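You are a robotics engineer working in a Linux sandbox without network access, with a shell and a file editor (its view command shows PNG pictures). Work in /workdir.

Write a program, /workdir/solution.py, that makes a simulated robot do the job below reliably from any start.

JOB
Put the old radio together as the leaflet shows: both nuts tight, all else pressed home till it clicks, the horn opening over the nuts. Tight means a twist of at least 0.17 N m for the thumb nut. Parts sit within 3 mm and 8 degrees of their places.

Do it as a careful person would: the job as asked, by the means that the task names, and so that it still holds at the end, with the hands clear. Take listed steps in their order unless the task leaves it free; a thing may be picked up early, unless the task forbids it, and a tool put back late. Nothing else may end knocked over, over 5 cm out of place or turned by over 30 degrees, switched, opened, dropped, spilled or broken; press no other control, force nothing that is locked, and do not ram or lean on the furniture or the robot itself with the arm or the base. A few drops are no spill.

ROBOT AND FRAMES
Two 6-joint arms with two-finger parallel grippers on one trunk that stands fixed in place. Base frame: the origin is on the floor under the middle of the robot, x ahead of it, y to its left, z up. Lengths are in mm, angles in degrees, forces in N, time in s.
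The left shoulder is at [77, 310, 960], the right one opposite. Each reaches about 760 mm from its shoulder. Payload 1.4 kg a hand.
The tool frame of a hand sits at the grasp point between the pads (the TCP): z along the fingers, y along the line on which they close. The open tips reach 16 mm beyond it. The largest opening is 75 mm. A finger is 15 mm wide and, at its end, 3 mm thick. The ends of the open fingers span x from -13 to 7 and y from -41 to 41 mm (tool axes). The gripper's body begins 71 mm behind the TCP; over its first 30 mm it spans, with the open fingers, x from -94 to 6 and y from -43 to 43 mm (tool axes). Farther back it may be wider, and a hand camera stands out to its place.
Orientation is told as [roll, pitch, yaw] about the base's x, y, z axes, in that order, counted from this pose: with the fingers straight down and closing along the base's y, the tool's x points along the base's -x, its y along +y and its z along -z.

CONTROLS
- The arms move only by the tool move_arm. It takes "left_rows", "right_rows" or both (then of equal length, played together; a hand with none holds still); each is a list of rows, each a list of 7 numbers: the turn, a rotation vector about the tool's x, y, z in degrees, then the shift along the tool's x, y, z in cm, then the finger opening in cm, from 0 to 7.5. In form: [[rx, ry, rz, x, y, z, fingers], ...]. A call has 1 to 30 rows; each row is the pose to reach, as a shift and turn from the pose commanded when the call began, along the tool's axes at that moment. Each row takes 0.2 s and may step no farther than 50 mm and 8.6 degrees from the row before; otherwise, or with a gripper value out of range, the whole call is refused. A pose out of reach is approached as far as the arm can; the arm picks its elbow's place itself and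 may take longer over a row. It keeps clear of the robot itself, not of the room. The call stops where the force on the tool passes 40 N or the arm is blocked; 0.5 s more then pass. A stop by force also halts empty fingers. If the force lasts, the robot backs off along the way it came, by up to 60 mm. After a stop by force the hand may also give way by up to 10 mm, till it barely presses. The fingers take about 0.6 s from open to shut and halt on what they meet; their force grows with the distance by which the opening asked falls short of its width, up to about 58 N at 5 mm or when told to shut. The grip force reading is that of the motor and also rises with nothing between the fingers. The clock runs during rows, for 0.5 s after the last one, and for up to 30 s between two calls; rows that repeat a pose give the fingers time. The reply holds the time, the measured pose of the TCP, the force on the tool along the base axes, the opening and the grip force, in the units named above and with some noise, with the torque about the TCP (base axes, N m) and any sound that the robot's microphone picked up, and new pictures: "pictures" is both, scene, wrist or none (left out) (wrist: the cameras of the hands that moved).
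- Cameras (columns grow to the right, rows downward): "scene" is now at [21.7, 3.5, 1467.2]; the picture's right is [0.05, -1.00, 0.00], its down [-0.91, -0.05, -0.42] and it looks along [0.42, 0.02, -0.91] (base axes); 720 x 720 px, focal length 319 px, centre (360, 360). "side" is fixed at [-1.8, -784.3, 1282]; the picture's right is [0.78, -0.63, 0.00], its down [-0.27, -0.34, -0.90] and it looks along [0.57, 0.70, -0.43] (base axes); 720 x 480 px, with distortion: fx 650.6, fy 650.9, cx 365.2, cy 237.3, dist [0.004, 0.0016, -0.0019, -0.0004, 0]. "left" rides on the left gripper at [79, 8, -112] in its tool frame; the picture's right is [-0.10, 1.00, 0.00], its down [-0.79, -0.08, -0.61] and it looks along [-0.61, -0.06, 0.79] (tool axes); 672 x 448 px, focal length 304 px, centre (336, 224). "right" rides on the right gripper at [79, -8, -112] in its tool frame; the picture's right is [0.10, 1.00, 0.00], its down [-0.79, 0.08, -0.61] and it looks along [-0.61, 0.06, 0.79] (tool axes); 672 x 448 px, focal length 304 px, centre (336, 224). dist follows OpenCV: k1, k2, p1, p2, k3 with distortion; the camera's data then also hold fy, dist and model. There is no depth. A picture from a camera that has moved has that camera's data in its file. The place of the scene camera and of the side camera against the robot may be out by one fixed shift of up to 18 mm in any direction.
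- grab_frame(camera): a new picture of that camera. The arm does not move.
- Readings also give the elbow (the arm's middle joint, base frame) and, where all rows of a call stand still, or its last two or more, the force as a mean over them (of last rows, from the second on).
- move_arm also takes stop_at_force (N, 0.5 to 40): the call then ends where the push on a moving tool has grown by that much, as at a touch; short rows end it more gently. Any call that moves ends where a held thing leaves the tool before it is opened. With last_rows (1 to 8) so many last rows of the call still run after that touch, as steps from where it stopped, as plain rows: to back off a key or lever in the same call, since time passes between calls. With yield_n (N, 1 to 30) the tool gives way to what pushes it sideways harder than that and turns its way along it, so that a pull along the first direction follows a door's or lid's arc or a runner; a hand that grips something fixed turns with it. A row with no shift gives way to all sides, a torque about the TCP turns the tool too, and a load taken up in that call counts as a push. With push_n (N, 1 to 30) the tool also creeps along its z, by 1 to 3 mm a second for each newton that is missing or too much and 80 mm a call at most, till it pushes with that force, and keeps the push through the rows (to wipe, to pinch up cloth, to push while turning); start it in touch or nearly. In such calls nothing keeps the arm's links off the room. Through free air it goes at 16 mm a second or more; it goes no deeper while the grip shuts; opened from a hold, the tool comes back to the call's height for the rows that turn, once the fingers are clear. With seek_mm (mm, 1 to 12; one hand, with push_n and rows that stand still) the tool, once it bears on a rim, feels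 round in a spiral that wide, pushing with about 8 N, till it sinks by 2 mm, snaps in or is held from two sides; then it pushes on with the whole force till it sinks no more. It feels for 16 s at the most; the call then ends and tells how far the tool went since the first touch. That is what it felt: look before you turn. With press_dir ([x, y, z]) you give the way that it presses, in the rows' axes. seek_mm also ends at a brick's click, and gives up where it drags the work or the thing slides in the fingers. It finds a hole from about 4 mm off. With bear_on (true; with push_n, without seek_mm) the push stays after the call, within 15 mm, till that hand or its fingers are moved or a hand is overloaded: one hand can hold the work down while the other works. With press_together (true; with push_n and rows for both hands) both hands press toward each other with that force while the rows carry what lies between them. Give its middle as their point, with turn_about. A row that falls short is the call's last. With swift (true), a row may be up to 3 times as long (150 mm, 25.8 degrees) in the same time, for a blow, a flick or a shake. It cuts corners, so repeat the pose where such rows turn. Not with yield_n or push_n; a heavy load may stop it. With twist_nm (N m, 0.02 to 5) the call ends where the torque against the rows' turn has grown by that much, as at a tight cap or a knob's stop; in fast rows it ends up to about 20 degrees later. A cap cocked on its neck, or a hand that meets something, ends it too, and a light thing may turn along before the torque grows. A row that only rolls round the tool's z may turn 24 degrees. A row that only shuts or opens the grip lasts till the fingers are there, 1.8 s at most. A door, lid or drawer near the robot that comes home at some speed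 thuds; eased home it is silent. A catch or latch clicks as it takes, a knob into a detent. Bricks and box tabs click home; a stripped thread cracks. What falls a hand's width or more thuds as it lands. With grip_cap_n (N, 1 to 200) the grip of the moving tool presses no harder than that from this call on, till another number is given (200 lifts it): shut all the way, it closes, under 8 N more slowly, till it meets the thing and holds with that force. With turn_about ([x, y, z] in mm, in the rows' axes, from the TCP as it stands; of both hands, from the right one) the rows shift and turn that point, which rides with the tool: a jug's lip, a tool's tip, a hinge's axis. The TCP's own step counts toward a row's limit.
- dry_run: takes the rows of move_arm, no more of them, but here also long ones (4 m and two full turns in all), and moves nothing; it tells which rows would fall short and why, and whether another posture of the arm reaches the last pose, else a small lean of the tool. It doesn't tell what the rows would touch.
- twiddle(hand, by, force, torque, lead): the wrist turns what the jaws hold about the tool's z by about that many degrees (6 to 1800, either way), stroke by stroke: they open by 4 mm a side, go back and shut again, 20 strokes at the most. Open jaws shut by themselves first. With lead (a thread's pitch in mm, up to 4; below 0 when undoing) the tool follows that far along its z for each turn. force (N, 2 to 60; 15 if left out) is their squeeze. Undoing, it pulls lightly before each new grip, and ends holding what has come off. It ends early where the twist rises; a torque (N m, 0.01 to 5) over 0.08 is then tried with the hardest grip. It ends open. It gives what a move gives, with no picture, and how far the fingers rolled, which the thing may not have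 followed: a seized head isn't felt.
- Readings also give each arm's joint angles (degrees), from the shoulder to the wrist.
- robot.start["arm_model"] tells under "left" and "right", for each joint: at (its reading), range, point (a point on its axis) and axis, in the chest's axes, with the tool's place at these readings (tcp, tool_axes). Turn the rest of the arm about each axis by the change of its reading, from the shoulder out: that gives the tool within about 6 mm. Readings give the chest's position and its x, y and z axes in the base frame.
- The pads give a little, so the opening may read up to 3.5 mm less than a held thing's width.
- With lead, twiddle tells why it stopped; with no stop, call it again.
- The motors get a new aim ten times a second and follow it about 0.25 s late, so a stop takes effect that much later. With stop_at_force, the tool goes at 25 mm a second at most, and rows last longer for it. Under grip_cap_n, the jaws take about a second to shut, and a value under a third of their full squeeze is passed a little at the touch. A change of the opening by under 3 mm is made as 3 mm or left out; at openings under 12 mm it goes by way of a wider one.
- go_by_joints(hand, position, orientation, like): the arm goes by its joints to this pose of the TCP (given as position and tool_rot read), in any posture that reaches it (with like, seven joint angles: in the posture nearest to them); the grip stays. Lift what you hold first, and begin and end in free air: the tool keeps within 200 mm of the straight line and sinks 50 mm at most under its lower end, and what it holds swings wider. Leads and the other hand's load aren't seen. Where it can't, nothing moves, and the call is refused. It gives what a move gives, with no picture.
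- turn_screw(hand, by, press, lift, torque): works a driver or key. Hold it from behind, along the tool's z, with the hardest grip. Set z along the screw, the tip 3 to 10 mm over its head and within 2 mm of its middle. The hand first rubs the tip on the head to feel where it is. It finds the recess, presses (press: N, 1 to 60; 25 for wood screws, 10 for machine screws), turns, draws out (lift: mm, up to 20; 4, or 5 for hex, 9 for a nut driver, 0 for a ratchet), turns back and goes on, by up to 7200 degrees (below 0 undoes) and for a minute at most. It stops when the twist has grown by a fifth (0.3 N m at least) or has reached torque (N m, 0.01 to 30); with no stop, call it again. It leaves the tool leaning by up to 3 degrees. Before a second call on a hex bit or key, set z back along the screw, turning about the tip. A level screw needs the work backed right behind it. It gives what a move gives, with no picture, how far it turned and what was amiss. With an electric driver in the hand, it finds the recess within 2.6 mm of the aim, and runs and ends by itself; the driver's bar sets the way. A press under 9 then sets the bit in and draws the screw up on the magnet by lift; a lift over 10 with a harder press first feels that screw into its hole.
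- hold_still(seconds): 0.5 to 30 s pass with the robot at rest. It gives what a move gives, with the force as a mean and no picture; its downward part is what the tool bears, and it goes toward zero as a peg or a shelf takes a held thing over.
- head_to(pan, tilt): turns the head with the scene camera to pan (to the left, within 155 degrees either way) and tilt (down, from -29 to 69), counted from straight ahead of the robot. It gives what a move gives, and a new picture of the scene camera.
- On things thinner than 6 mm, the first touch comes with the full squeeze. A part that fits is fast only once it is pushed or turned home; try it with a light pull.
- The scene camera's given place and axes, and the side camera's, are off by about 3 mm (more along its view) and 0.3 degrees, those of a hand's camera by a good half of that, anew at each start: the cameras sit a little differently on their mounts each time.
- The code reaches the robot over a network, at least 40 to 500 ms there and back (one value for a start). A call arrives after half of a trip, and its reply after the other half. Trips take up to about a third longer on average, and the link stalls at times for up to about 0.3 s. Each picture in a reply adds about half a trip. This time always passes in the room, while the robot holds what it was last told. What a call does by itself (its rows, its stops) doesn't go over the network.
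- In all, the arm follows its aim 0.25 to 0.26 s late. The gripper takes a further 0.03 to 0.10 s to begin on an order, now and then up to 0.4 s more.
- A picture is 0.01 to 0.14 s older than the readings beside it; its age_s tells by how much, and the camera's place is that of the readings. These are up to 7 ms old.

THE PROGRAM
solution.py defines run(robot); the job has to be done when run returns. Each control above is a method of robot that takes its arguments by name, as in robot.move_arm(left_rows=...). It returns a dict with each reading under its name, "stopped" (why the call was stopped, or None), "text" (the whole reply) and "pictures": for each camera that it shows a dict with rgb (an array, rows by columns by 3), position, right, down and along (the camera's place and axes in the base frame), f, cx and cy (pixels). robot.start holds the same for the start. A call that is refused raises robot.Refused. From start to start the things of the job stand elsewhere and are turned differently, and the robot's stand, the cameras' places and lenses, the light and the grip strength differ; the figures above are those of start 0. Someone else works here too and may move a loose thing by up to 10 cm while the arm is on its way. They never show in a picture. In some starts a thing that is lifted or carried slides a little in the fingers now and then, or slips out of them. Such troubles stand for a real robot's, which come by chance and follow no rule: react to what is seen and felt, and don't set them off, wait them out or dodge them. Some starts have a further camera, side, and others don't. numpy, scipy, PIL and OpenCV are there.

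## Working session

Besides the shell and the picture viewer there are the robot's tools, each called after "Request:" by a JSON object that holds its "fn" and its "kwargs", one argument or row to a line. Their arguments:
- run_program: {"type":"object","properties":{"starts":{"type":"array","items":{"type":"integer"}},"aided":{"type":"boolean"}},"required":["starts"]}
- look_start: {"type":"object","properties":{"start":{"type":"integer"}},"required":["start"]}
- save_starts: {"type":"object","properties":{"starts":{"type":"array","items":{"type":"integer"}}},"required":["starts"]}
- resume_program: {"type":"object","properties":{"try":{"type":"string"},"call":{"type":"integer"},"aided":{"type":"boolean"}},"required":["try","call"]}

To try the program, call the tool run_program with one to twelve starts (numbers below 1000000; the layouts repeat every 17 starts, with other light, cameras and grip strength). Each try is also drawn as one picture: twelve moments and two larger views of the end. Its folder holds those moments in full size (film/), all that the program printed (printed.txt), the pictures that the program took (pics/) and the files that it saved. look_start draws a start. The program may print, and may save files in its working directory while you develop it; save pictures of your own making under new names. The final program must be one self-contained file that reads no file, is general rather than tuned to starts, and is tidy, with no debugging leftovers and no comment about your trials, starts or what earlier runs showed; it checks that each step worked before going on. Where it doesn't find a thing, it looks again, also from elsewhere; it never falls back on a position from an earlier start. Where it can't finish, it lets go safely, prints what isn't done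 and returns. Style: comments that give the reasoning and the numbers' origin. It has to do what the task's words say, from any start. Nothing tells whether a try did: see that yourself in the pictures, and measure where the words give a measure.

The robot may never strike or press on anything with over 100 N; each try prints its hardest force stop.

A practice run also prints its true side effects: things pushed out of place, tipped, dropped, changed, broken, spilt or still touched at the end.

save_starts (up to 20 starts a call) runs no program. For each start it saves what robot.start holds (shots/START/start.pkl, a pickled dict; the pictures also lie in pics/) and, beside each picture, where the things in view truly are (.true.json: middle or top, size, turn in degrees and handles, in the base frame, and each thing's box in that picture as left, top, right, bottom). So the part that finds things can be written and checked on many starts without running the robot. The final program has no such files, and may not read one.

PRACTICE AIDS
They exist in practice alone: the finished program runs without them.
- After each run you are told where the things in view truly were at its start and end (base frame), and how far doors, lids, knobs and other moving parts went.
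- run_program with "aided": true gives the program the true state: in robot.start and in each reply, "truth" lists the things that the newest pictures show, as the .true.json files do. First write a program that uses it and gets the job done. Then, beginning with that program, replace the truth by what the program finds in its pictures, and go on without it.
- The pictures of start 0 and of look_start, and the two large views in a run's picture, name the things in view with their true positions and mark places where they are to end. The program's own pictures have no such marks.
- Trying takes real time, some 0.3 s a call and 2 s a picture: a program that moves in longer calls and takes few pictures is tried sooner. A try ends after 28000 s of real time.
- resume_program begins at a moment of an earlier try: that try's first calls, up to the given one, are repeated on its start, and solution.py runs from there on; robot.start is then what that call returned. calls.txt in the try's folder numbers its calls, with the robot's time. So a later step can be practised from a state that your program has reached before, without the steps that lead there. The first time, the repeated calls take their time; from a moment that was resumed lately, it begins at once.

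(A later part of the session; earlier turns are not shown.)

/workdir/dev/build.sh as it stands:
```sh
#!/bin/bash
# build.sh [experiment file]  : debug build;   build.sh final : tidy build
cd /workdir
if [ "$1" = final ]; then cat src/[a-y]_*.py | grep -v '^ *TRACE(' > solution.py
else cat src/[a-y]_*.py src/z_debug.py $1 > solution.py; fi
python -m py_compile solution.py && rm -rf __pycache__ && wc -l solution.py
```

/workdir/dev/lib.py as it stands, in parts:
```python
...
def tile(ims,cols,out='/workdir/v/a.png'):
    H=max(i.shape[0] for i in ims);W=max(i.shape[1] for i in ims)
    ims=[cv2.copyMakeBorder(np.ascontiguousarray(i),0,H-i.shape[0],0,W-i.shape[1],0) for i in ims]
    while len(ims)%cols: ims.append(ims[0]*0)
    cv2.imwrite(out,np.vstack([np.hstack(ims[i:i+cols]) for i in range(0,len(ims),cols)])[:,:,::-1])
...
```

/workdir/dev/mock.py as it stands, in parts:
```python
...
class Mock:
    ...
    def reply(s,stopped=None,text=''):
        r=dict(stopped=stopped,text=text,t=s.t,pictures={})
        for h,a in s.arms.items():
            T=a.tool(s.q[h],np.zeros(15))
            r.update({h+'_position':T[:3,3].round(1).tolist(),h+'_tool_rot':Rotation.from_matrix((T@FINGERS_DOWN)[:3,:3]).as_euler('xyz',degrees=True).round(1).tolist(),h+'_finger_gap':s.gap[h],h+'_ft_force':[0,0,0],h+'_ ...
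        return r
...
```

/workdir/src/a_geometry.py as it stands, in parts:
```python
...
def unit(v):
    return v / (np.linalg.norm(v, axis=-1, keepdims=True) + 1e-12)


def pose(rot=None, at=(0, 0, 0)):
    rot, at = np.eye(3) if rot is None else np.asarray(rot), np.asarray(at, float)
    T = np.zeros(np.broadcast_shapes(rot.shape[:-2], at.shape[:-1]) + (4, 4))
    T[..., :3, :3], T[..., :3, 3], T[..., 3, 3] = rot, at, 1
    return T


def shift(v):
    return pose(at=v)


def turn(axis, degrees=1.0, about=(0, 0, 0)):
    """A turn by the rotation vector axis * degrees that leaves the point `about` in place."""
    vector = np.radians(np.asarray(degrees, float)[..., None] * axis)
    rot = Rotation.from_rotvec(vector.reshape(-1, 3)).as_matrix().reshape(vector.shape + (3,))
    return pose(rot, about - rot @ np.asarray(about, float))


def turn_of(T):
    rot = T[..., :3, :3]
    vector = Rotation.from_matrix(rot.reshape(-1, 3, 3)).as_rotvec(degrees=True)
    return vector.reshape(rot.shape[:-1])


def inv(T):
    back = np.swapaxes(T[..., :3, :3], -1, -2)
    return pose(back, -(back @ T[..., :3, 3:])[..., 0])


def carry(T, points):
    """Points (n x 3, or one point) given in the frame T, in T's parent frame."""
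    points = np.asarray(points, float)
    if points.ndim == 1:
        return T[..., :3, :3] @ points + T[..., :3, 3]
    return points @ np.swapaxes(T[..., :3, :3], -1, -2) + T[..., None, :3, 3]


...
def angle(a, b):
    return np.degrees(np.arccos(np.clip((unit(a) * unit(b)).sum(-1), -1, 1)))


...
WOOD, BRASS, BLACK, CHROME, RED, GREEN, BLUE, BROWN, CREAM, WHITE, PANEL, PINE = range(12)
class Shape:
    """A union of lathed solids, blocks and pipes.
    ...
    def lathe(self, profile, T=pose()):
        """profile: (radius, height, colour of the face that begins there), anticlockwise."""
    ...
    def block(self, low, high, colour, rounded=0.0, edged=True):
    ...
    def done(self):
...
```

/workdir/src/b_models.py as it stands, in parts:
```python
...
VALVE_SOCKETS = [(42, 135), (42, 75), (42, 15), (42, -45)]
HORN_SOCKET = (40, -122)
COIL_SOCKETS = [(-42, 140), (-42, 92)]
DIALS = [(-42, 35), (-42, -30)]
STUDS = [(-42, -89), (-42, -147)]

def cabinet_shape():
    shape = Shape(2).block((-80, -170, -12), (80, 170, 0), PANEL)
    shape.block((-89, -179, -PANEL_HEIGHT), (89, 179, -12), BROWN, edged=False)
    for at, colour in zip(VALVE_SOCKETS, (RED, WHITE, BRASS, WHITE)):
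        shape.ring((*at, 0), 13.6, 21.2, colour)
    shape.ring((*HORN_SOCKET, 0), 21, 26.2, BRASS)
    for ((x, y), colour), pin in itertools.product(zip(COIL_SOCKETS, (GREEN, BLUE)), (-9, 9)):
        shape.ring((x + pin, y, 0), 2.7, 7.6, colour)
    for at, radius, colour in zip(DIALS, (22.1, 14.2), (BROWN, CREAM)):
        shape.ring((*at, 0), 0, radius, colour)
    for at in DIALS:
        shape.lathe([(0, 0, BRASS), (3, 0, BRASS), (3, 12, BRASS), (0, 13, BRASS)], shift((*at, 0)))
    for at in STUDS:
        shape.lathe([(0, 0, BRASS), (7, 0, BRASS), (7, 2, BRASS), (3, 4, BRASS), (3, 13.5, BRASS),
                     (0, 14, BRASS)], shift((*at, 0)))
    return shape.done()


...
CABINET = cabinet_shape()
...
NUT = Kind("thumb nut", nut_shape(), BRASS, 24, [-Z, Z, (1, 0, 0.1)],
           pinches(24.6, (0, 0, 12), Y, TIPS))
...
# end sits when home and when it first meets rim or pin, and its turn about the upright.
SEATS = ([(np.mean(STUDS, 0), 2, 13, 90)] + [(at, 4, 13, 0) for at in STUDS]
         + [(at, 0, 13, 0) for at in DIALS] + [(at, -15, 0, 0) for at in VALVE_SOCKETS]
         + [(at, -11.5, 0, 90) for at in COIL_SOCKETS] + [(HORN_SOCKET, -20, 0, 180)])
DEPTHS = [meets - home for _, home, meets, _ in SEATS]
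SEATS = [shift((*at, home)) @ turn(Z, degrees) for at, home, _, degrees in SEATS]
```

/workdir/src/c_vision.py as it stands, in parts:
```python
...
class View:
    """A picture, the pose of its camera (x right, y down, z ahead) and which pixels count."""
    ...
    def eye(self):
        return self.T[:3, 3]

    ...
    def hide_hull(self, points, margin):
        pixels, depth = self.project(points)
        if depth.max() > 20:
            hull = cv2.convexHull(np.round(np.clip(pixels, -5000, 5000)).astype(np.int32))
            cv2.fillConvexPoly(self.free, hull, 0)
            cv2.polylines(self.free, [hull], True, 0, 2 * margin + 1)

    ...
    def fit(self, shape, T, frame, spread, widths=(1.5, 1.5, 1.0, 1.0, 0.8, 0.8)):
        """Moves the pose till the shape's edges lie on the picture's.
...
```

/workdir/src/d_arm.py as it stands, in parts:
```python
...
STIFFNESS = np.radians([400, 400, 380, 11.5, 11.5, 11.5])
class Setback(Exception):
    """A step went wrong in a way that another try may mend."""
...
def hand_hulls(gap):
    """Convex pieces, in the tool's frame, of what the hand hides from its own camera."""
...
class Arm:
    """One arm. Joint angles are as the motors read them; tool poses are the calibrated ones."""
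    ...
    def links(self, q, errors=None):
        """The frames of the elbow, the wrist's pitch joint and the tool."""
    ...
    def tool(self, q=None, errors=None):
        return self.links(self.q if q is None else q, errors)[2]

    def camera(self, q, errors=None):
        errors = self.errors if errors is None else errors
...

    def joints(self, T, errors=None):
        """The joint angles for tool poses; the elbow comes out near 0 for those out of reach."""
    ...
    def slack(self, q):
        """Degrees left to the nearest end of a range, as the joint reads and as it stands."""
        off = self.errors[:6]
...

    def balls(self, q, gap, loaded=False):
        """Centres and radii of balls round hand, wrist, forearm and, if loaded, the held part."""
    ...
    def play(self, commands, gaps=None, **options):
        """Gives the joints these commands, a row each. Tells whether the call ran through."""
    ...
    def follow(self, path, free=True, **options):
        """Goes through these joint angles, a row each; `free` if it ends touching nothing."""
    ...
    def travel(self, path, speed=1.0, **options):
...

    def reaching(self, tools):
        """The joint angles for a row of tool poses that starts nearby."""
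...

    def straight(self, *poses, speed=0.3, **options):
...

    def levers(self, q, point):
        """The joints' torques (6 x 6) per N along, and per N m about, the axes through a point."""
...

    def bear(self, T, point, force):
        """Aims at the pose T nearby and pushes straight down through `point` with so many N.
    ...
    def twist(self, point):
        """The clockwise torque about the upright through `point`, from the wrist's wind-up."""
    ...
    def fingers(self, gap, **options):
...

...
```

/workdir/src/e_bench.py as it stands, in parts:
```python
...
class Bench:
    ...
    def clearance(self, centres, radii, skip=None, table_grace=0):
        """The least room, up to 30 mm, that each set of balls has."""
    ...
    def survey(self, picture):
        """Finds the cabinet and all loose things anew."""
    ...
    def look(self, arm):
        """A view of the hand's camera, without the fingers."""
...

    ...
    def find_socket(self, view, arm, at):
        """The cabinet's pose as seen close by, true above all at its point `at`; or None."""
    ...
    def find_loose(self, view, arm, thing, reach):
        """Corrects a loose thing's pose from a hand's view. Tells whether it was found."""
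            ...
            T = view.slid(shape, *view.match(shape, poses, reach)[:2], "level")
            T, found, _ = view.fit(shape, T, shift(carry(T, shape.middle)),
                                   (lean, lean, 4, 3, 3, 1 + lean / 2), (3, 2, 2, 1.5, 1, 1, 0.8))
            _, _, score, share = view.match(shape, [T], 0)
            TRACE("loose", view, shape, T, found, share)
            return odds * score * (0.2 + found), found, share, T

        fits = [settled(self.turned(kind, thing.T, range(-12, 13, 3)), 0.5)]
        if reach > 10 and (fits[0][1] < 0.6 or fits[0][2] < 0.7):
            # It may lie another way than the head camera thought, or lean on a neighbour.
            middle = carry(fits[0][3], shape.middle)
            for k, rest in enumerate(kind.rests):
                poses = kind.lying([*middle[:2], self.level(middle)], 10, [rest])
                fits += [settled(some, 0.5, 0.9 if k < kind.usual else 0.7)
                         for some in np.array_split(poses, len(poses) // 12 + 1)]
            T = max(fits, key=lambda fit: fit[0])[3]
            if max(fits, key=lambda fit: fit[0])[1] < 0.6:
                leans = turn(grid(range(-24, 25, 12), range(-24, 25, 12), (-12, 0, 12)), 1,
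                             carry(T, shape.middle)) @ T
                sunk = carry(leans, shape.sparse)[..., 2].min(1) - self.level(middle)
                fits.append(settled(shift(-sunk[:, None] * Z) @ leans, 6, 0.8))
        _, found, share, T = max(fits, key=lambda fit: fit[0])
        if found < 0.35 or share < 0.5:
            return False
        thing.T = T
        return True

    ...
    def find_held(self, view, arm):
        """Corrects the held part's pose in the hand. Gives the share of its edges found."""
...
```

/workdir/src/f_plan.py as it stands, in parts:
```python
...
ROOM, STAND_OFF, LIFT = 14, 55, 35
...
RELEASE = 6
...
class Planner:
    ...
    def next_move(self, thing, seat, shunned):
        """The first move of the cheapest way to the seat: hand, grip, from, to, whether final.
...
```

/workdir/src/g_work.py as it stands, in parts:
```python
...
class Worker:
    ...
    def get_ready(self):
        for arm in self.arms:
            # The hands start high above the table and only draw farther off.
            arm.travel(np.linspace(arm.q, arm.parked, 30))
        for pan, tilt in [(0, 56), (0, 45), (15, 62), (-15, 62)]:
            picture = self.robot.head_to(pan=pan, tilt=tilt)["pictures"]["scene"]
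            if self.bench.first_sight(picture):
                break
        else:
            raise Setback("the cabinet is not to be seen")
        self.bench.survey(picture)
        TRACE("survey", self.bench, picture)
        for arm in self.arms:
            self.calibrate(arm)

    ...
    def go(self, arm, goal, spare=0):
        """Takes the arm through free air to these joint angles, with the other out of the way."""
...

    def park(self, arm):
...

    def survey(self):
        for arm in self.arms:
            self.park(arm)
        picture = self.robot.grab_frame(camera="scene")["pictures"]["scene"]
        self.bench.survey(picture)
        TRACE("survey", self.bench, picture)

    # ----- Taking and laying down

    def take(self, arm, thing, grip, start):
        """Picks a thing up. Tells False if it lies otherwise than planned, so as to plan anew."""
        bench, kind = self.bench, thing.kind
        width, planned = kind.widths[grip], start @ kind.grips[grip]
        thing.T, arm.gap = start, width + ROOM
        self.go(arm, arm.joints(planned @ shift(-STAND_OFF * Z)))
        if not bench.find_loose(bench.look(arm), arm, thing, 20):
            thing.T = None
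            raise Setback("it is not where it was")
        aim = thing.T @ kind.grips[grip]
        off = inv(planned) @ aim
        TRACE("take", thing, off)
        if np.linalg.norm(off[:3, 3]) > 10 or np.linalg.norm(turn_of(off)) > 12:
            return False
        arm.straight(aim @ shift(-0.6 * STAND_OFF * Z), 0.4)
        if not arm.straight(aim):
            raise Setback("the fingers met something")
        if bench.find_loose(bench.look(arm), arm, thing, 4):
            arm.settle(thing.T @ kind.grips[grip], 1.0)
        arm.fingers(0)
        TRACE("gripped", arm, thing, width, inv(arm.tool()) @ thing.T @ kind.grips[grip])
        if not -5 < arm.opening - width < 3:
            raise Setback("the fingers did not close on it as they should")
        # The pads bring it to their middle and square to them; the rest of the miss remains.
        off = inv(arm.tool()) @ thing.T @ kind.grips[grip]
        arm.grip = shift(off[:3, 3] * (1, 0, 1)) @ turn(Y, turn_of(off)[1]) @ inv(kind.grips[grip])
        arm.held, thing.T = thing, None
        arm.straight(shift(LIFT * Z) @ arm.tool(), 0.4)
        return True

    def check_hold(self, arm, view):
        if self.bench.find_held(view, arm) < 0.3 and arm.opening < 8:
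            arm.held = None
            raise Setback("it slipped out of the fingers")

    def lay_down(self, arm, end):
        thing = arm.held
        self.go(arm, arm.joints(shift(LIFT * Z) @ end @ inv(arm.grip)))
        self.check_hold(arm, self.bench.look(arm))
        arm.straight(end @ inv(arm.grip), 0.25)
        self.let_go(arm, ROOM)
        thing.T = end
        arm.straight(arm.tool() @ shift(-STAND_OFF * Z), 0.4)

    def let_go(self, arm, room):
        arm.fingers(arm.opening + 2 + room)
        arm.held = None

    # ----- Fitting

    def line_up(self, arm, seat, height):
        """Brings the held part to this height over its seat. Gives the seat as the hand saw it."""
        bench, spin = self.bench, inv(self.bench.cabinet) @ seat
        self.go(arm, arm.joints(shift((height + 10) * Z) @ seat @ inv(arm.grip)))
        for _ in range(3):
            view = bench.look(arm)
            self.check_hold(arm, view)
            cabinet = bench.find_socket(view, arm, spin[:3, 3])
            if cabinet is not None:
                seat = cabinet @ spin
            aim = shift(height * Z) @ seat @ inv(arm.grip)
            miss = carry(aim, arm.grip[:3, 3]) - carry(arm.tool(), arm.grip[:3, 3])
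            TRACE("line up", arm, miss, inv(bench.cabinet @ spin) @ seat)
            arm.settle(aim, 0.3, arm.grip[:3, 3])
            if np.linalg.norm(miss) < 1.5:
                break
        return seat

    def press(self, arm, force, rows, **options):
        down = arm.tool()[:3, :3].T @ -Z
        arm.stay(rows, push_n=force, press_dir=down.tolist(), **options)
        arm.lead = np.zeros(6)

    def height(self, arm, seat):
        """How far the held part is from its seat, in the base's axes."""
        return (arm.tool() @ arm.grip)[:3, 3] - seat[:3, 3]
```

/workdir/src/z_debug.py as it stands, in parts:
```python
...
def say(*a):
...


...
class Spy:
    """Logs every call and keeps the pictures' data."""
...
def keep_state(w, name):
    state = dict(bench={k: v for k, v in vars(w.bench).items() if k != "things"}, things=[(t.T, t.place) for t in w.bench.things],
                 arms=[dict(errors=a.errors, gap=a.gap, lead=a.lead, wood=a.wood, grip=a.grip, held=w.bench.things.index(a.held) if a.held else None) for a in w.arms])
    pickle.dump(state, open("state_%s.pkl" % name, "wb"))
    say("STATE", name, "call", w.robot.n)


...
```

View /workdir/v/a.png

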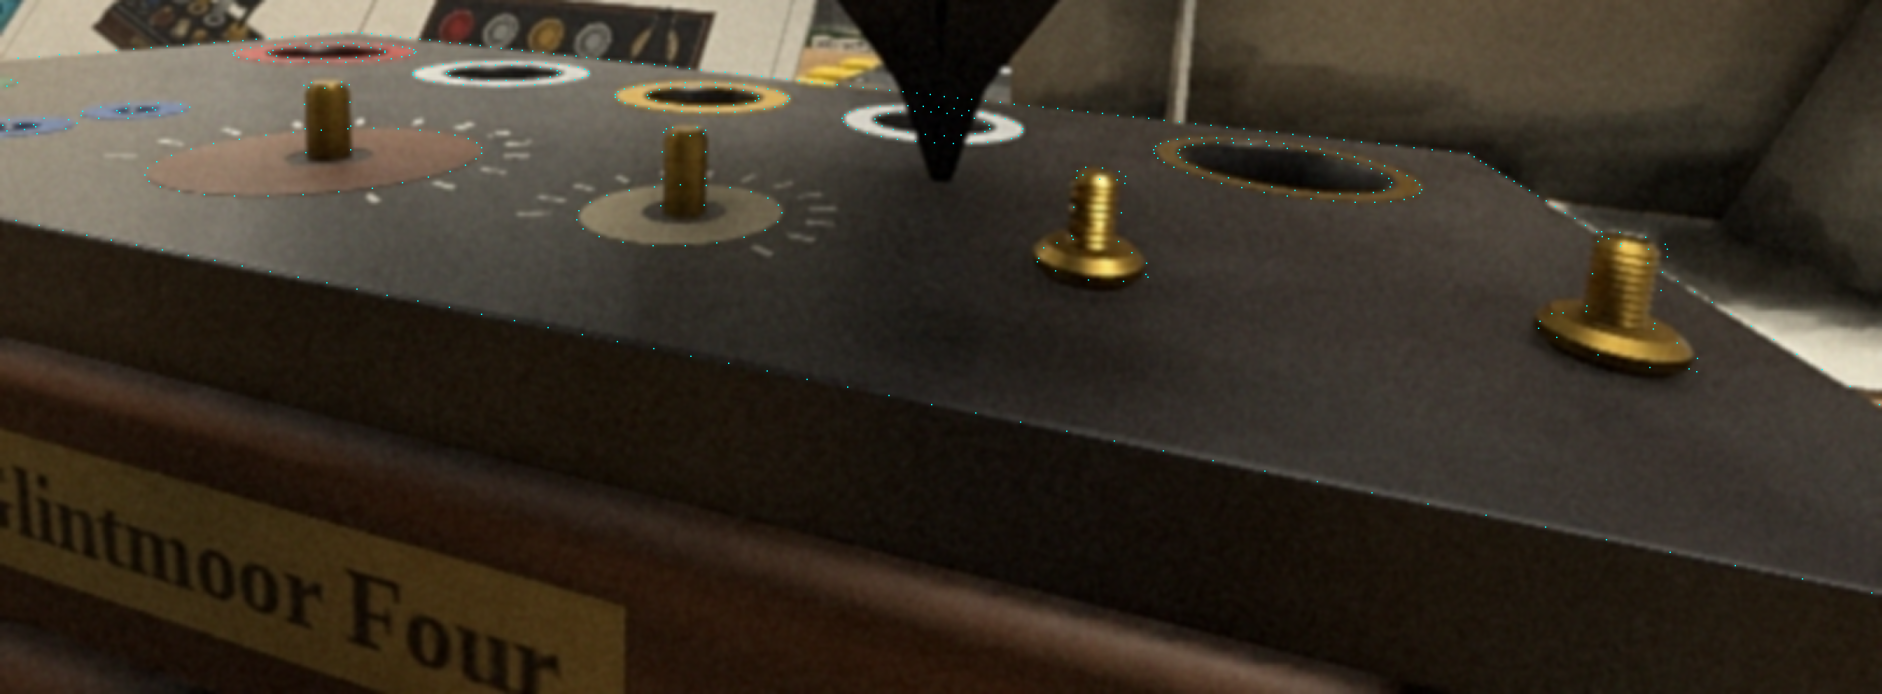

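```bash
cd /workdir && cat > dev/t14.py <<'E'
import sys; sys.path.insert(0,'dev')
from lib import *
import json
def TRACE(*a): pass
class R: start={'right_tool_rot':[0,0,0],'right_position':[300,-300,1000],'left_tool_rot':[0,0,0],'left_position':[300,300,1000]}
feats={}
for i,at in enumerate(STUDS): feats['stud%d'%i]=(Shape().lathe([(0,0,BRASS),(7,0,BRASS),(7,2,BRASS),(3,4,BRASS),(3,13.5,BRASS),(0,14,BRASS)]).done(),at)
for i,at in enumerate(DIALS): feats['shaft%d'%i]=(Shape().lathe([(0,0,BRASS),(3,0,BRASS),(3,12,BRASS),(0,13,BRASS)]).done(),at)
def ring(a,b): return Shape().block((-30,-30,-2),(30,30,0),PANEL,edged=False).ring((0,0,0),a,b,RED).done()
for i,at in enumerate(VALVE_SOCKETS): feats['valve%d'%i]=(ring(13.6,21.2),at)
feats['horn']=(ring(21,26.2),HORN_SOCKET)
for i,at in enumerate(DIALS): feats['dial%d'%i]=(ring(0,(22.1,14.2)[i]),at)
for i,(x,y) in enumerate(COIL_SOCKETS):
    for p in (-9,9): feats['coil%d%+d'%(i,p)]=(ring(2.7,7.6),(x+p,y))
acc={k:[np.zeros((3,3)),np.zeros(3),0] for k in feats}
for run,state in (('010_start8','010_start8'),('010_start5','010_start5'),('011_start8','010_start8')):
    S=pickle.load(open('runs/%s/state_ready.pkl'%state,'rb'))
    b=Bench(); vars(b).update(S['bench'])
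    files=sorted(glob.glob('runs/%s/pics/*_left.png'%run)+glob.glob('runs/%s/pics/*_right.png'%run))
    for f in files[:17 if '010' in run else 2]:
        name='left' if 'left' in f else 'right'
        arm=Arm(R,name); arm.errors=S['arms'][name=='right']['errors']
        pic=dict(json.load(open(f[:-3]+'json')),rgb=cv2.imread(f)[:,:,::-1].copy())
        q=arm.joints(View(pic).T@inv(arm.mount),np.zeros(15))
        v=View(pic,arm.camera(q))
        for hull in hand_hulls(75 if '010' in run else 0): v.hide_hull(carry(arm.tool(q),hull),2)
        T,found,_=v.fit(CABINET,b.cabinet,v.T,[1]*3+[4]*3,(4,4,3,3,2,2,1.5,1.5,1,1,.8,.8))
        if found<.7: continue
        for k,(s,at) in feats.items():
            P=T@shift((*at,0))
            U,fo,W=v.fit(s,P,P,(.001,.001,.001,1.5,1.5,1.5),(1.5,1,1,.8,.8))
            if fo>.5:
                acc[k][0]+=W[3:,3:]; acc[k][1]+=(W[3:,3:]+np.eye(3)/1.5**2)@(inv(P)@U)[:3,3]; acc[k][2]+=1
for k,(W,g,n) in acc.items(): print(k,n,np.linalg.solve(W+1e-3*np.eye(3),g),np.sqrt(np.diag(np.linalg.inv(W+1e-3*np.eye(3)))))
E
python dev/t14.py
```

```text
stud0 20 [0.04 0.58 0.72] [0.02 0.01 0.02]
stud1 14 [-0.02  0.4   0.94] [0.03 0.02 0.02]
shaft0 24 [0.01 0.02 0.16] [0.02 0.02 0.03]
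shaft1 22 [-0.07 -0.2  -0.79] [0.02 0.02 0.03]
valve0 30 [0.   0.15 0.16] [0.02 0.01 0.02]
valve1 31 [0.03 0.06 0.15] [0.02 0.01 0.02]
valve2 33 [ 0.01 -0.02  0.13] [0.02 0.01 0.02]
valve3 32 [-0.01 -0.11  0.19] [0.02 0.01 0.02]
horn 30 [-0.04 -0.09  0.15] [0.02 0.01 0.02]
dial0 31 [-0.17 -0.02  0.27] [0.01 0.01 0.01]
dial1 32 [-0.1  -0.2   0.23] [0.01 0.01 0.01]
coil0-9 21 [-0.19  0.17  0.3 ] [0.02 0.02 0.03]
coil0+9 21 [-0.15  0.17  0.34] [0.02 0.02 0.03]
coil1-9 26 [-0.22  0.09  0.22] [0.02 0.02 0.02]
coil1+9 26 [-0.15  0.09  0.2 ] [0.02 0.02 0.02]
```

```bash
cd /workdir && python - <<'E'
p='src/b_models.py'; s=open(p).read()
s=s.replace("STUDS = [(-42, -89), (-42, -147)]","STUDS = [(-42, -88.4), (-42, -146.4)]")
s=s.replace('''        shape.lathe([(0, 0, BRASS), (7, 0, BRASS), (7, 2, BRASS), (3, 4, BRASS), (3, 13.5, BRASS),
                     (0, 14, BRASS)], shift((*at, 0)))
''','''        shape.lathe([(r, z, BRASS) for r, z in [(0, 0), (7, 0), (7, 2.8), (5.8, 4), (3, 4), (3, 14.3),
                                                (0, 15)]], shift((*at, 0)))
''')
s=s.replace("[(np.mean(STUDS, 0), 2, 13, 90)] + [(at, 4, 13, 0) for at in STUDS]","[(np.mean(STUDS, 0), 4, 15, 90)] + [(at, 6, 15, 0) for at in STUDS]")
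open(p,'w').write(s)

p='src/g_work.py'; s=open(p).read()
a=s.index('    # ----- Taking and laying down')
s=s[:a]+'''    # ----- Taking and laying down

    def take(self, arm, thing, grip, start):
        """Picks a thing up. Tells False if it lies otherwise than planned, so as to plan anew."""
        bench, kind = self.bench, thing.kind
        width, planned = kind.widths[grip], start @ kind.grips[grip]
        thing.T, arm.gap = start, width + ROOM
        self.go(arm, arm.joints(planned @ shift(-STAND_OFF * Z)))
        if not bench.find_loose(bench.look(arm), arm, thing, 20):
            thing.T = None
            raise Setback("it is not where it was")
        aim = thing.T @ kind.grips[grip]
        off = inv(planned) @ aim
        TRACE("take", thing, off)
        if np.linalg.norm(off[:3, 3]) > 10 or np.linalg.norm(turn_of(off)) > 12:
            return False
        if not arm.straight(aim @ shift(-0.6 * STAND_OFF * Z), aim):
            raise Setback("the fingers met something")
        bench.find_loose(bench.look(arm), arm, thing, 4)
        aim = thing.T @ kind.grips[grip]
        TRACE("at grip", thing, inv(arm.tool()) @ aim)
        if np.linalg.norm((inv(arm.tool()) @ aim)[:3, 3]) > 2:
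            arm.straight(aim)
        # The pads bring it to their middle and square to them; the rest of the miss remains.
        off = inv(arm.tool()) @ aim
        arm.fingers(0)
        TRACE("gripped", arm, thing, width, off)
        if not -5 < arm.opening - width < 3:
            raise Setback("the fingers did not close on it as they should")
        arm.grip = shift(off[:3, 3] * (1, 0, 1)) @ turn(Y, turn_of(off)[1]) @ inv(kind.grips[grip])
        arm.held, thing.T = thing, None
        arm.straight(shift(LIFT * Z) @ arm.tool(), speed=0.4)
        return True

    def check_hold(self, arm, view):
        if self.bench.find_held(view, arm) < 0.3 and arm.opening < 8:
            arm.held = None
            raise Setback("it slipped out of the fingers")

    def lay_down(self, arm, end):
        thing = arm.held
        self.go(arm, arm.joints(shift(LIFT * Z) @ end @ inv(arm.grip)))
        self.check_hold(arm, self.bench.look(arm))
        arm.straight(end @ inv(arm.grip), speed=0.25, free=False)
        TRACE("laid", arm, arm.tool() @ arm.grip @ inv(end), arm.command - arm.q)
        self.let_go(arm, ROOM)
        thing.T = end
        arm.straight(arm.tool() @ shift(-STAND_OFF * Z), speed=0.4)

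    def let_go(self, arm, room):
        arm.fingers(arm.opening + 2 + room)
        arm.held = None

    # ----- Fitting

    def line_up(self, arm, place, height):
        """Brings the held part to about this height over its place. Gives that place as seen."""
        for _ in range(4):
            view = self.bench.look(arm)
            self.check_hold(arm, view)
            cabinet = self.bench.find_socket(view, arm, place[:3, 3])
            if cabinet is None:
                raise Setback("its place is not to be seen")
            seat = cabinet @ place
            miss = inv(shift(height * Z) @ seat) @ arm.tool() @ arm.grip
            TRACE("line up", arm, miss, inv(self.bench.cabinet @ place) @ seat)
            if np.linalg.norm(miss[:3, 3]) < 3 and np.linalg.norm(turn_of(miss)) < 2:
                break
            arm.straight(shift(height * Z) @ seat @ inv(arm.grip))
        return seat

    def offset(self, arm, seat):
        """How far the held part is from its seat, in the base's axes."""
        return (arm.tool() @ arm.grip)[:3, 3] - seat[:3, 3]

    def feel_in(self, arm, seat, rim, short, aside, sway=1.5, deep=6):
        """Lowers the part past the rim, swaying. Gives where it got to, from its seat."""
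        ahead = unit((seat[:3, 3] - arm.links(arm.q)[1][:3, 3]) * (1, 1, 0))
        side, rows = np.cross(Z, ahead), np.arange(14)
        heights = np.r_[rim + 2, np.linspace(rim + 1.5, rim - deep, 12), rim - deep]
        sways = aside + sway * np.sin(np.pi / 2.5 * (rows - 1)) * (rows > 0) * (rows < 12)
        moves = np.outer(heights, Z) + np.outer(sways, side) - short * ahead
        arm.follow(arm.reaching(shift(moves) @ seat @ inv(arm.grip)), free=False)
        off = self.offset(arm, seat)
        return np.array([off @ ahead, off @ side, off[2]])

    def push(self, arm, seat, force, ahead=0):
        """Pushes the held part down with this force, keeping it upright."""
        at = (arm.tool() @ arm.grip)[:3, 3] - ahead * Z
        return arm.bear(pose(seat[:3, :3], at) @ inv(arm.grip), at, force)
'''
s=s.replace("arm.travel(np.linspace(arm.q, arm.parked, 30))","arm.travel(np.linspace(arm.q, arm.parked, 30))")
open(p,'w').write(s)

p='src/e_bench.py'; s=open(p).read()
s=s.replace("if found < 0.35 or share < 0.5:","if found < 0.35 or found + share < 0.95:")
s=s.replace("if reach > 10 and (fits[0][1] < 0.6 or fits[0][2] < 0.7):","if reach > 10 and (fits[0][1] < 0.6 or fits[0][1] + fits[0][2] < 1.35):")
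open(p,'w').write(s)

p='src/z_debug.py'; s=open(p).read()
s=s.replace("gap=a.gap, lead=a.lead,","gap=a.gap, aim=a.aim, command=a.command,")
open(p,'w').write(s)
E
cat > dev/x3.py <<'E'


def readings(w, arm, seat, tag):
    r = arm.reply
    say("   ", tag, "h", w.offset(arm, seat), "F", r.get(arm.name + "_mean force", r[arm.name + "_ft_force"]), "T", r[arm.name + "_wrist_torque"], "lag", arm.command - arm.q, "gap", arm.opening, "t", r["t"], r.get("heard", ""))


def truth(w, word):
    return [(t.get("middle"), t.get("turn", t.get("turned"))) for t in w.robot.last.get("truth", []) if word in t["name"]]


def screw(w, arm, thing, seat, cap, strokes):
    b = w.bench
    part = pose(seat[:3, :3], (arm.tool() @ arm.grip)[:3, 3])
    angles = np.arange(0, -181, -5.)
    low = pose(seat[:3, :3], seat[:3, 3] + 2 * Z)
    q = arm.joints(low @ turn(Z, angles) @ inv(arm.grip))
    ok = (arm.slack(q) > 0) & (b.clearance(*arm.balls(q, 31), thing) > -1)
    span = -angles[np.argmin(np.r_[ok, False]) - 1]
    say("span", span, "tilt", angle(arm.tool()[:3, 2], -Z), "slack", arm.slack(q)[::3], "room", b.clearance(*arm.balls(q, 31), thing)[::3])
    n = int(np.ceil(span / 14))
    share = np.r_[0, np.cumsum(np.r_[0.5, np.ones(n - 1), 0.5])] / n
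    for k in range(strokes):
        at = part[:3, 3]
        path = arm.joints(part @ turn(Z, -span * share) @ inv(arm.grip))
        wound = path - np.array([(3 if k < 4 else 1) * arm.levers(p, at)[:, 2] for p in path]) / STIFFNESS
        if k:
            back = path[::-1]
            rows = np.vstack([path[-1], path[-1], back[1:], path[0], path[0], wound, wound[-1]])
            gaps = np.r_[0, np.full(len(back) + 1, 31), np.zeros(len(wound) + 2)]
            if len(rows) > 30:
                m = len(back) + 2
                arm.play(rows[:m], gaps[:m], swift=True)
                rows, gaps = rows[m:], gaps[m:]
        else:
            rows, gaps = np.vstack([wound, wound[-1]]), np.zeros(len(wound) + 1)
        arm.aim = path[-1]
        arm.play(rows, gaps, swift=True, grip_cap_n=cap)
        readings(w, arm, seat, "stroke %d twist %.2f grip %.0f" % (k, arm.twist(at), arm.reply[arm.name + "_grasp_force"]))
        if k % 3 == 0 or arm.twist(at) > 0.15:
            view = b.look(arm)
            T, found, _ = view.fit(NUT.shape, arm.tool() @ arm.grip, seat, (1, 1, 1, 2, 2, 4), (3, 3, 2, 2, 1, 1, 1))
            TRACE("seated", view, NUT.shape, T, found)
            say("     nut", T[:3, 3] - seat[:3, 3], truth(w, "nut"))
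        if arm.twist(at) > 0.15:
            tight = getattr(thing, "tight", 0) + 1
            thing.tight = tight
            if tight >= 2:
                if cap >= w.top_cap:
                    break
                cap = cap + 14
        part = pose(seat[:3, :3], np.r_[part[:2, 3], max(part[2, 3] - 0.35, seat[2, 3] + 1)])
    arm.play(np.tile(arm.q, (2, 1)), grip_cap_n=200)


def run(robot):
    w = Worker(Spy(robot))
    start = int(os.getcwd().split("start")[-1]) if "start" in os.getcwd() else 8
    w.get_ready()
    keep_state(w, "ready")
    b = w.bench
    todo = {8: [(0, 1), (1, 1), (2, 0)], 5: [(3, 1), (4, 0), (5, 1), (7, 0)], 0: [(10, 1), (6, 0), (11, 1)], 3: [(11, 0), (9, 0), (8, 0), (10, 0)]}[start]
    for n, pecks in todo:
        thing = b.things[n]
        try:
            for k in range(6):
                m = w.planner.next_move(thing, b.cabinet @ SEATS[n], 0)
                if m is None:
                    say("no plan")
                    break
                hand, grip, begin, end, final = m
                arm = w.arms[hand]
                if not w.take(arm, thing, grip, begin):
                    continue
                if not final:
                    w.lay_down(arm, end)
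                    continue
                place, rim = inv(b.cabinet) @ end, DEPTHS[n]
                w.go(arm, arm.joints(shift((rim + 12) * Z) @ end @ inv(arm.grip)))
                seat = w.line_up(arm, place, rim + 3)
                keep_state(w, "lined%d" % n)
                say("tilt", angle(arm.tool()[:3, 2], -Z), "lever", (seat[:3, 3] - arm.links(arm.q)[1][:3, 3]))
                tries = [(-2.5, 0), (2.5, 0), (4.5, 0), (0.7, 2.5), (0.7, -2.5)] * pecks + [(0.7, 0), (2.5, 0), (1, 1.5), (1, -1.5)]
                for i, (short, aside) in enumerate(tries):
                    off = w.feel_in(arm, seat, rim, short, aside, deep=4 if thing.kind is NUT else 6)
                    say("   peck", short, aside, "->", off - rim * Z, "lag", arm.command - arm.q, arm.reply[arm.name + "_ft_force"])
                    inside = off[2] < rim - 3 or (thing.kind is NUT and np.linalg.norm(off[:2]) < 1.2)
                    if i >= 5 * pecks and inside:
                        break
                    arm.straight(shift((rim + 3) * Z) @ seat @ inv(arm.grip))
                    if i == 5 * pecks - 1:
                        seat = w.line_up(arm, place, rim + 3)
                keep_state(w, "in%d" % n)
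                if thing.kind is NUT:
                    w.top_cap = 14 if n == 1 else 50
                    screw(w, arm, thing, seat, 14, 24)
                else:
                    for force in (2, 4, 8, 12, 16, 20, 25, 30):
                        w.push(arm, seat, force, np.clip(w.offset(arm, seat)[2], 0, 8 if force < 5 else 3))
                        readings(w, arm, seat, "pushed %d" % force)
                        if arm.reply.get("heard") or np.linalg.norm(w.offset(arm, seat)[:2]) > 6:
                            break
                    for force in (3, 1):
                        w.push(arm, seat, force)
                        readings(w, arm, seat, "eased %d" % force)
                view = b.look(arm)
                b.find_held(view, arm)
                cab = b.find_socket(view, arm, place[:3, 3])
                if cab is not None:
                    TRACE("rel held", inv(cab @ place) @ arm.tool() @ arm.grip)
                w.let_go(arm, RELEASE)
                readings(w, arm, seat, "opened")
                arm.straight(arm.tool() @ shift(-30 * Z))
                view = b.look(arm)
                T, found, _ = view.fit(thing.kind.shape, seat, seat, (2, 2, 2, 2, 2, 4), (3, 3, 2, 2, 1, 1, 1))
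                TRACE("seated", view, thing.kind.shape, T, found)
                thing.place = place
                cab = b.find_socket(view, arm, place[:3, 3])
                if cab is not None:
                    TRACE("rel", inv(cab @ place) @ T)
                break
        except Setback as e:
            say("SETBACK", e)
            if arm.held:
                break
            w.survey()
    for arm in w.arms:
        w.park(arm)
E
dev/build.sh dev/x3.py; cat dev/mock.py | head -90
```

```text
1841 solution.py
"""crude kinematic stand-in for the robot, to catch slips of the pen: mock.py NN"""
import os,sys,glob,pickle,shutil,time,runpy
os.environ['OMP_NUM_THREADS']='1';os.environ['OPENBLAS_NUM_THREADS']='1'
exec(open('/workdir/dev/lib.py').read())
RGB=np.array([(200,160,110),(205,160,55),(45,42,42),(120,122,125),(190,60,60),(60,125,85),(60,100,170),(120,85,68),(225,215,185),(240,240,240),(70,68,70),(215,178,124)],float)
class Mock:
    class Refused(Exception): pass
    def __init__(s,n):
        d,p,truth=[a for a in scenes() if a[0][-2:]==n][0]
        s.cab,s.T=truth_poses(truth);s.rng=np.random.default_rng(1)
        class R: start=None
        s.arms={h:Arm(R,h) for h in('left','right')};s.q={h:a.parked*[.5,1,1,1,1,1] for h,a in s.arms.items()}
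        for a in s.arms.values(): a.errors[:6]=s.rng.normal(0,1.5,6);a.errors[9:12]=s.rng.normal(0,1,3)
        s.gap={h:75. for h in s.arms};s.held={};s.head=View(p).T;s.t=0;s.turned={};s.start=s.reply()
    def reply(s,stopped=None,text=''):
        r=dict(stopped=stopped,text=text,t=s.t,pictures={})
        for h,a in s.arms.items():
            T=a.tool(s.q[h],np.zeros(15))
            r.update({h+'_position':T[:3,3].round(1).tolist(),h+'_tool_rot':Rotation.from_matrix((T@FINGERS_DOWN)[:3,:3]).as_euler('xyz',degrees=True).round(1).tolist(),h+'_finger_gap':s.gap[h],h+'_ft_force':[0,0,0],h+'_wrist_torque':[0,0,0],h+'_grasp_force':0})
        return r
    def render(s,T,G,f,w,h):
        v=View(dict(rgb=np.zeros((h,w,3),np.uint8),f=f*2,cx=w,cy=h),T);px=np.stack(np.meshgrid(np.arange(2*w),np.arange(2*h)),-1)
        P=v.on_level(px,740);on=(P[...,0]>s.cab[0,3]-245)&(P[...,0]<950)&(np.abs(P[...,1]-s.cab[1,3])<600)
        im=np.where(on[...,None],RGB[0],(130,128,125)).astype(np.uint8);A=[]
        for sh,t in [(CABINET,s.cab)]+[(k.shape,t) for k,t in zip(KINDS,s.T)]:
            face=((carry(inv(t),v.eye)-sh.points)*sh.normals).sum(1)>0;uv,d=v.project(carry(t,sh.points[face]));ok=(d>30)&(uv>0).all(1)&(uv<(2*w,2*h)).all(1)
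            A.append(np.c_[uv,d,np.full(len(d),sh.fine),RGB[sh.colours[face]]*(.85+.15*(sh.normals[face]@t[2,:3]))[:,None]][ok])
        A=np.vstack(A);A=A[np.argsort(-A[:,2])]
        for u,vv,d,fi,r,g,b in A.tolist(): cv2.circle(im,(int(u*8),int(vv*8)),int(8*.66*fi*2*f/d),(r,g,b),-1,8,3)
        im=cv2.resize(im,(w,h),interpolation=cv2.INTER_AREA)
        return dict(rgb=im,f=f,cx=w/2,cy=h/2,position=G[:3,3],right=G[:3,0],down=G[:3,1],along=G[:3,2])
    def grab_frame(s,camera):
        if camera=='scene': p=s.render(s.head,s.head,319,720,720)
        else: a=s.arms[camera];p=s.render(a.camera(s.q[camera]),a.camera(s.q[camera],np.zeros(15)),304,672,448)
        return dict(pictures={camera:p},text='taken',stopped=None)
    def head_to(s,pan,tilt): return dict(s.reply(),pictures=s.grab_frame('scene')['pictures'])
    def hold_still(s,seconds): return s.reply()
    def move_arm(s,left_rows=None,right_rows=None,push_n=None,twist_nm=None,**kw):
        h='left' if left_rows else 'right';rows=np.array(left_rows or right_rows);a=s.arms[h];assert len(rows)<=30 and (rows[:,6]<=7.5).all() and (rows[:,6]>=0).all()
        M=np.concatenate([pose()[None],shift(rows[:,3:6]*10)@turn(rows[:,:3])])
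        assert np.linalg.norm(np.diff(M[:,:3,3],axis=0),axis=1).max()<=50 and np.linalg.norm(turn_of(inv(M[:-1])@M[1:]),axis=1).max()<=8.6
        z=np.zeros(15);before=a.tool(s.q[h]);s.q[h]=a.joints(a.tool(s.q[h],z)@M[-1],z);s.t+=.2*len(rows)+.5;g=rows[-1,6]*10;tool=a.tool(s.q[h]);text='';stopped=None
        if h in s.held:
            i,G,w=s.held[h]
            if push_n:
                at=(tool@G)[:3,3];seat=min((carry(s.cab,S[:3,3]) for S in SEATS),key=lambda p:np.linalg.norm((p-at)[:2]))
                s.q[h]=a.joints(shift((seat-at)*(.8,.8,1))@tool);tool=a.tool(s.q[h]);text='sound: a click'
            if twist_nm:
                s.turned[i]=s.turned.get(i,0)-turn_of(tool@inv(before))[2]
                if s.turned[i]>400: stopped='the twist has grown'
            s.T[i]=tool@G
            if g>w: del s.held[h]
            else: g=w-1
        elif g<s.gap[h]-3:
            for i,k in enumerate(PARTS):
                P=carry(inv(tool)@s.T[i],k.shape.points);P=P[(P[:,2]<16)&(P[:,2]>-20)&(P[:,0]<7)&(P[:,0]>-1-.85*(16-P[:,2]))&(np.abs(P[:,1])<s.gap[h]/2+1)]
                if len(P)>5 and np.ptp(P[:,1])>g:
                    w=np.ptp(P[:,1]);s.held[h]=(i,shift(-(P[:,1].max()+P[:,1].min())/2*Y)@inv(tool)@s.T[i],w);g=w-1;break
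        s.gap[h]=g
        return s.reply(stopped,text)
d='/tmp/mock'+sys.argv[1];shutil.rmtree(d,ignore_errors=True);os.makedirs(d);m=Mock(sys.argv[1]);os.chdir(d)
runpy.run_path('/workdir/solution.py')['run'](m)
print('done',m.t)
```

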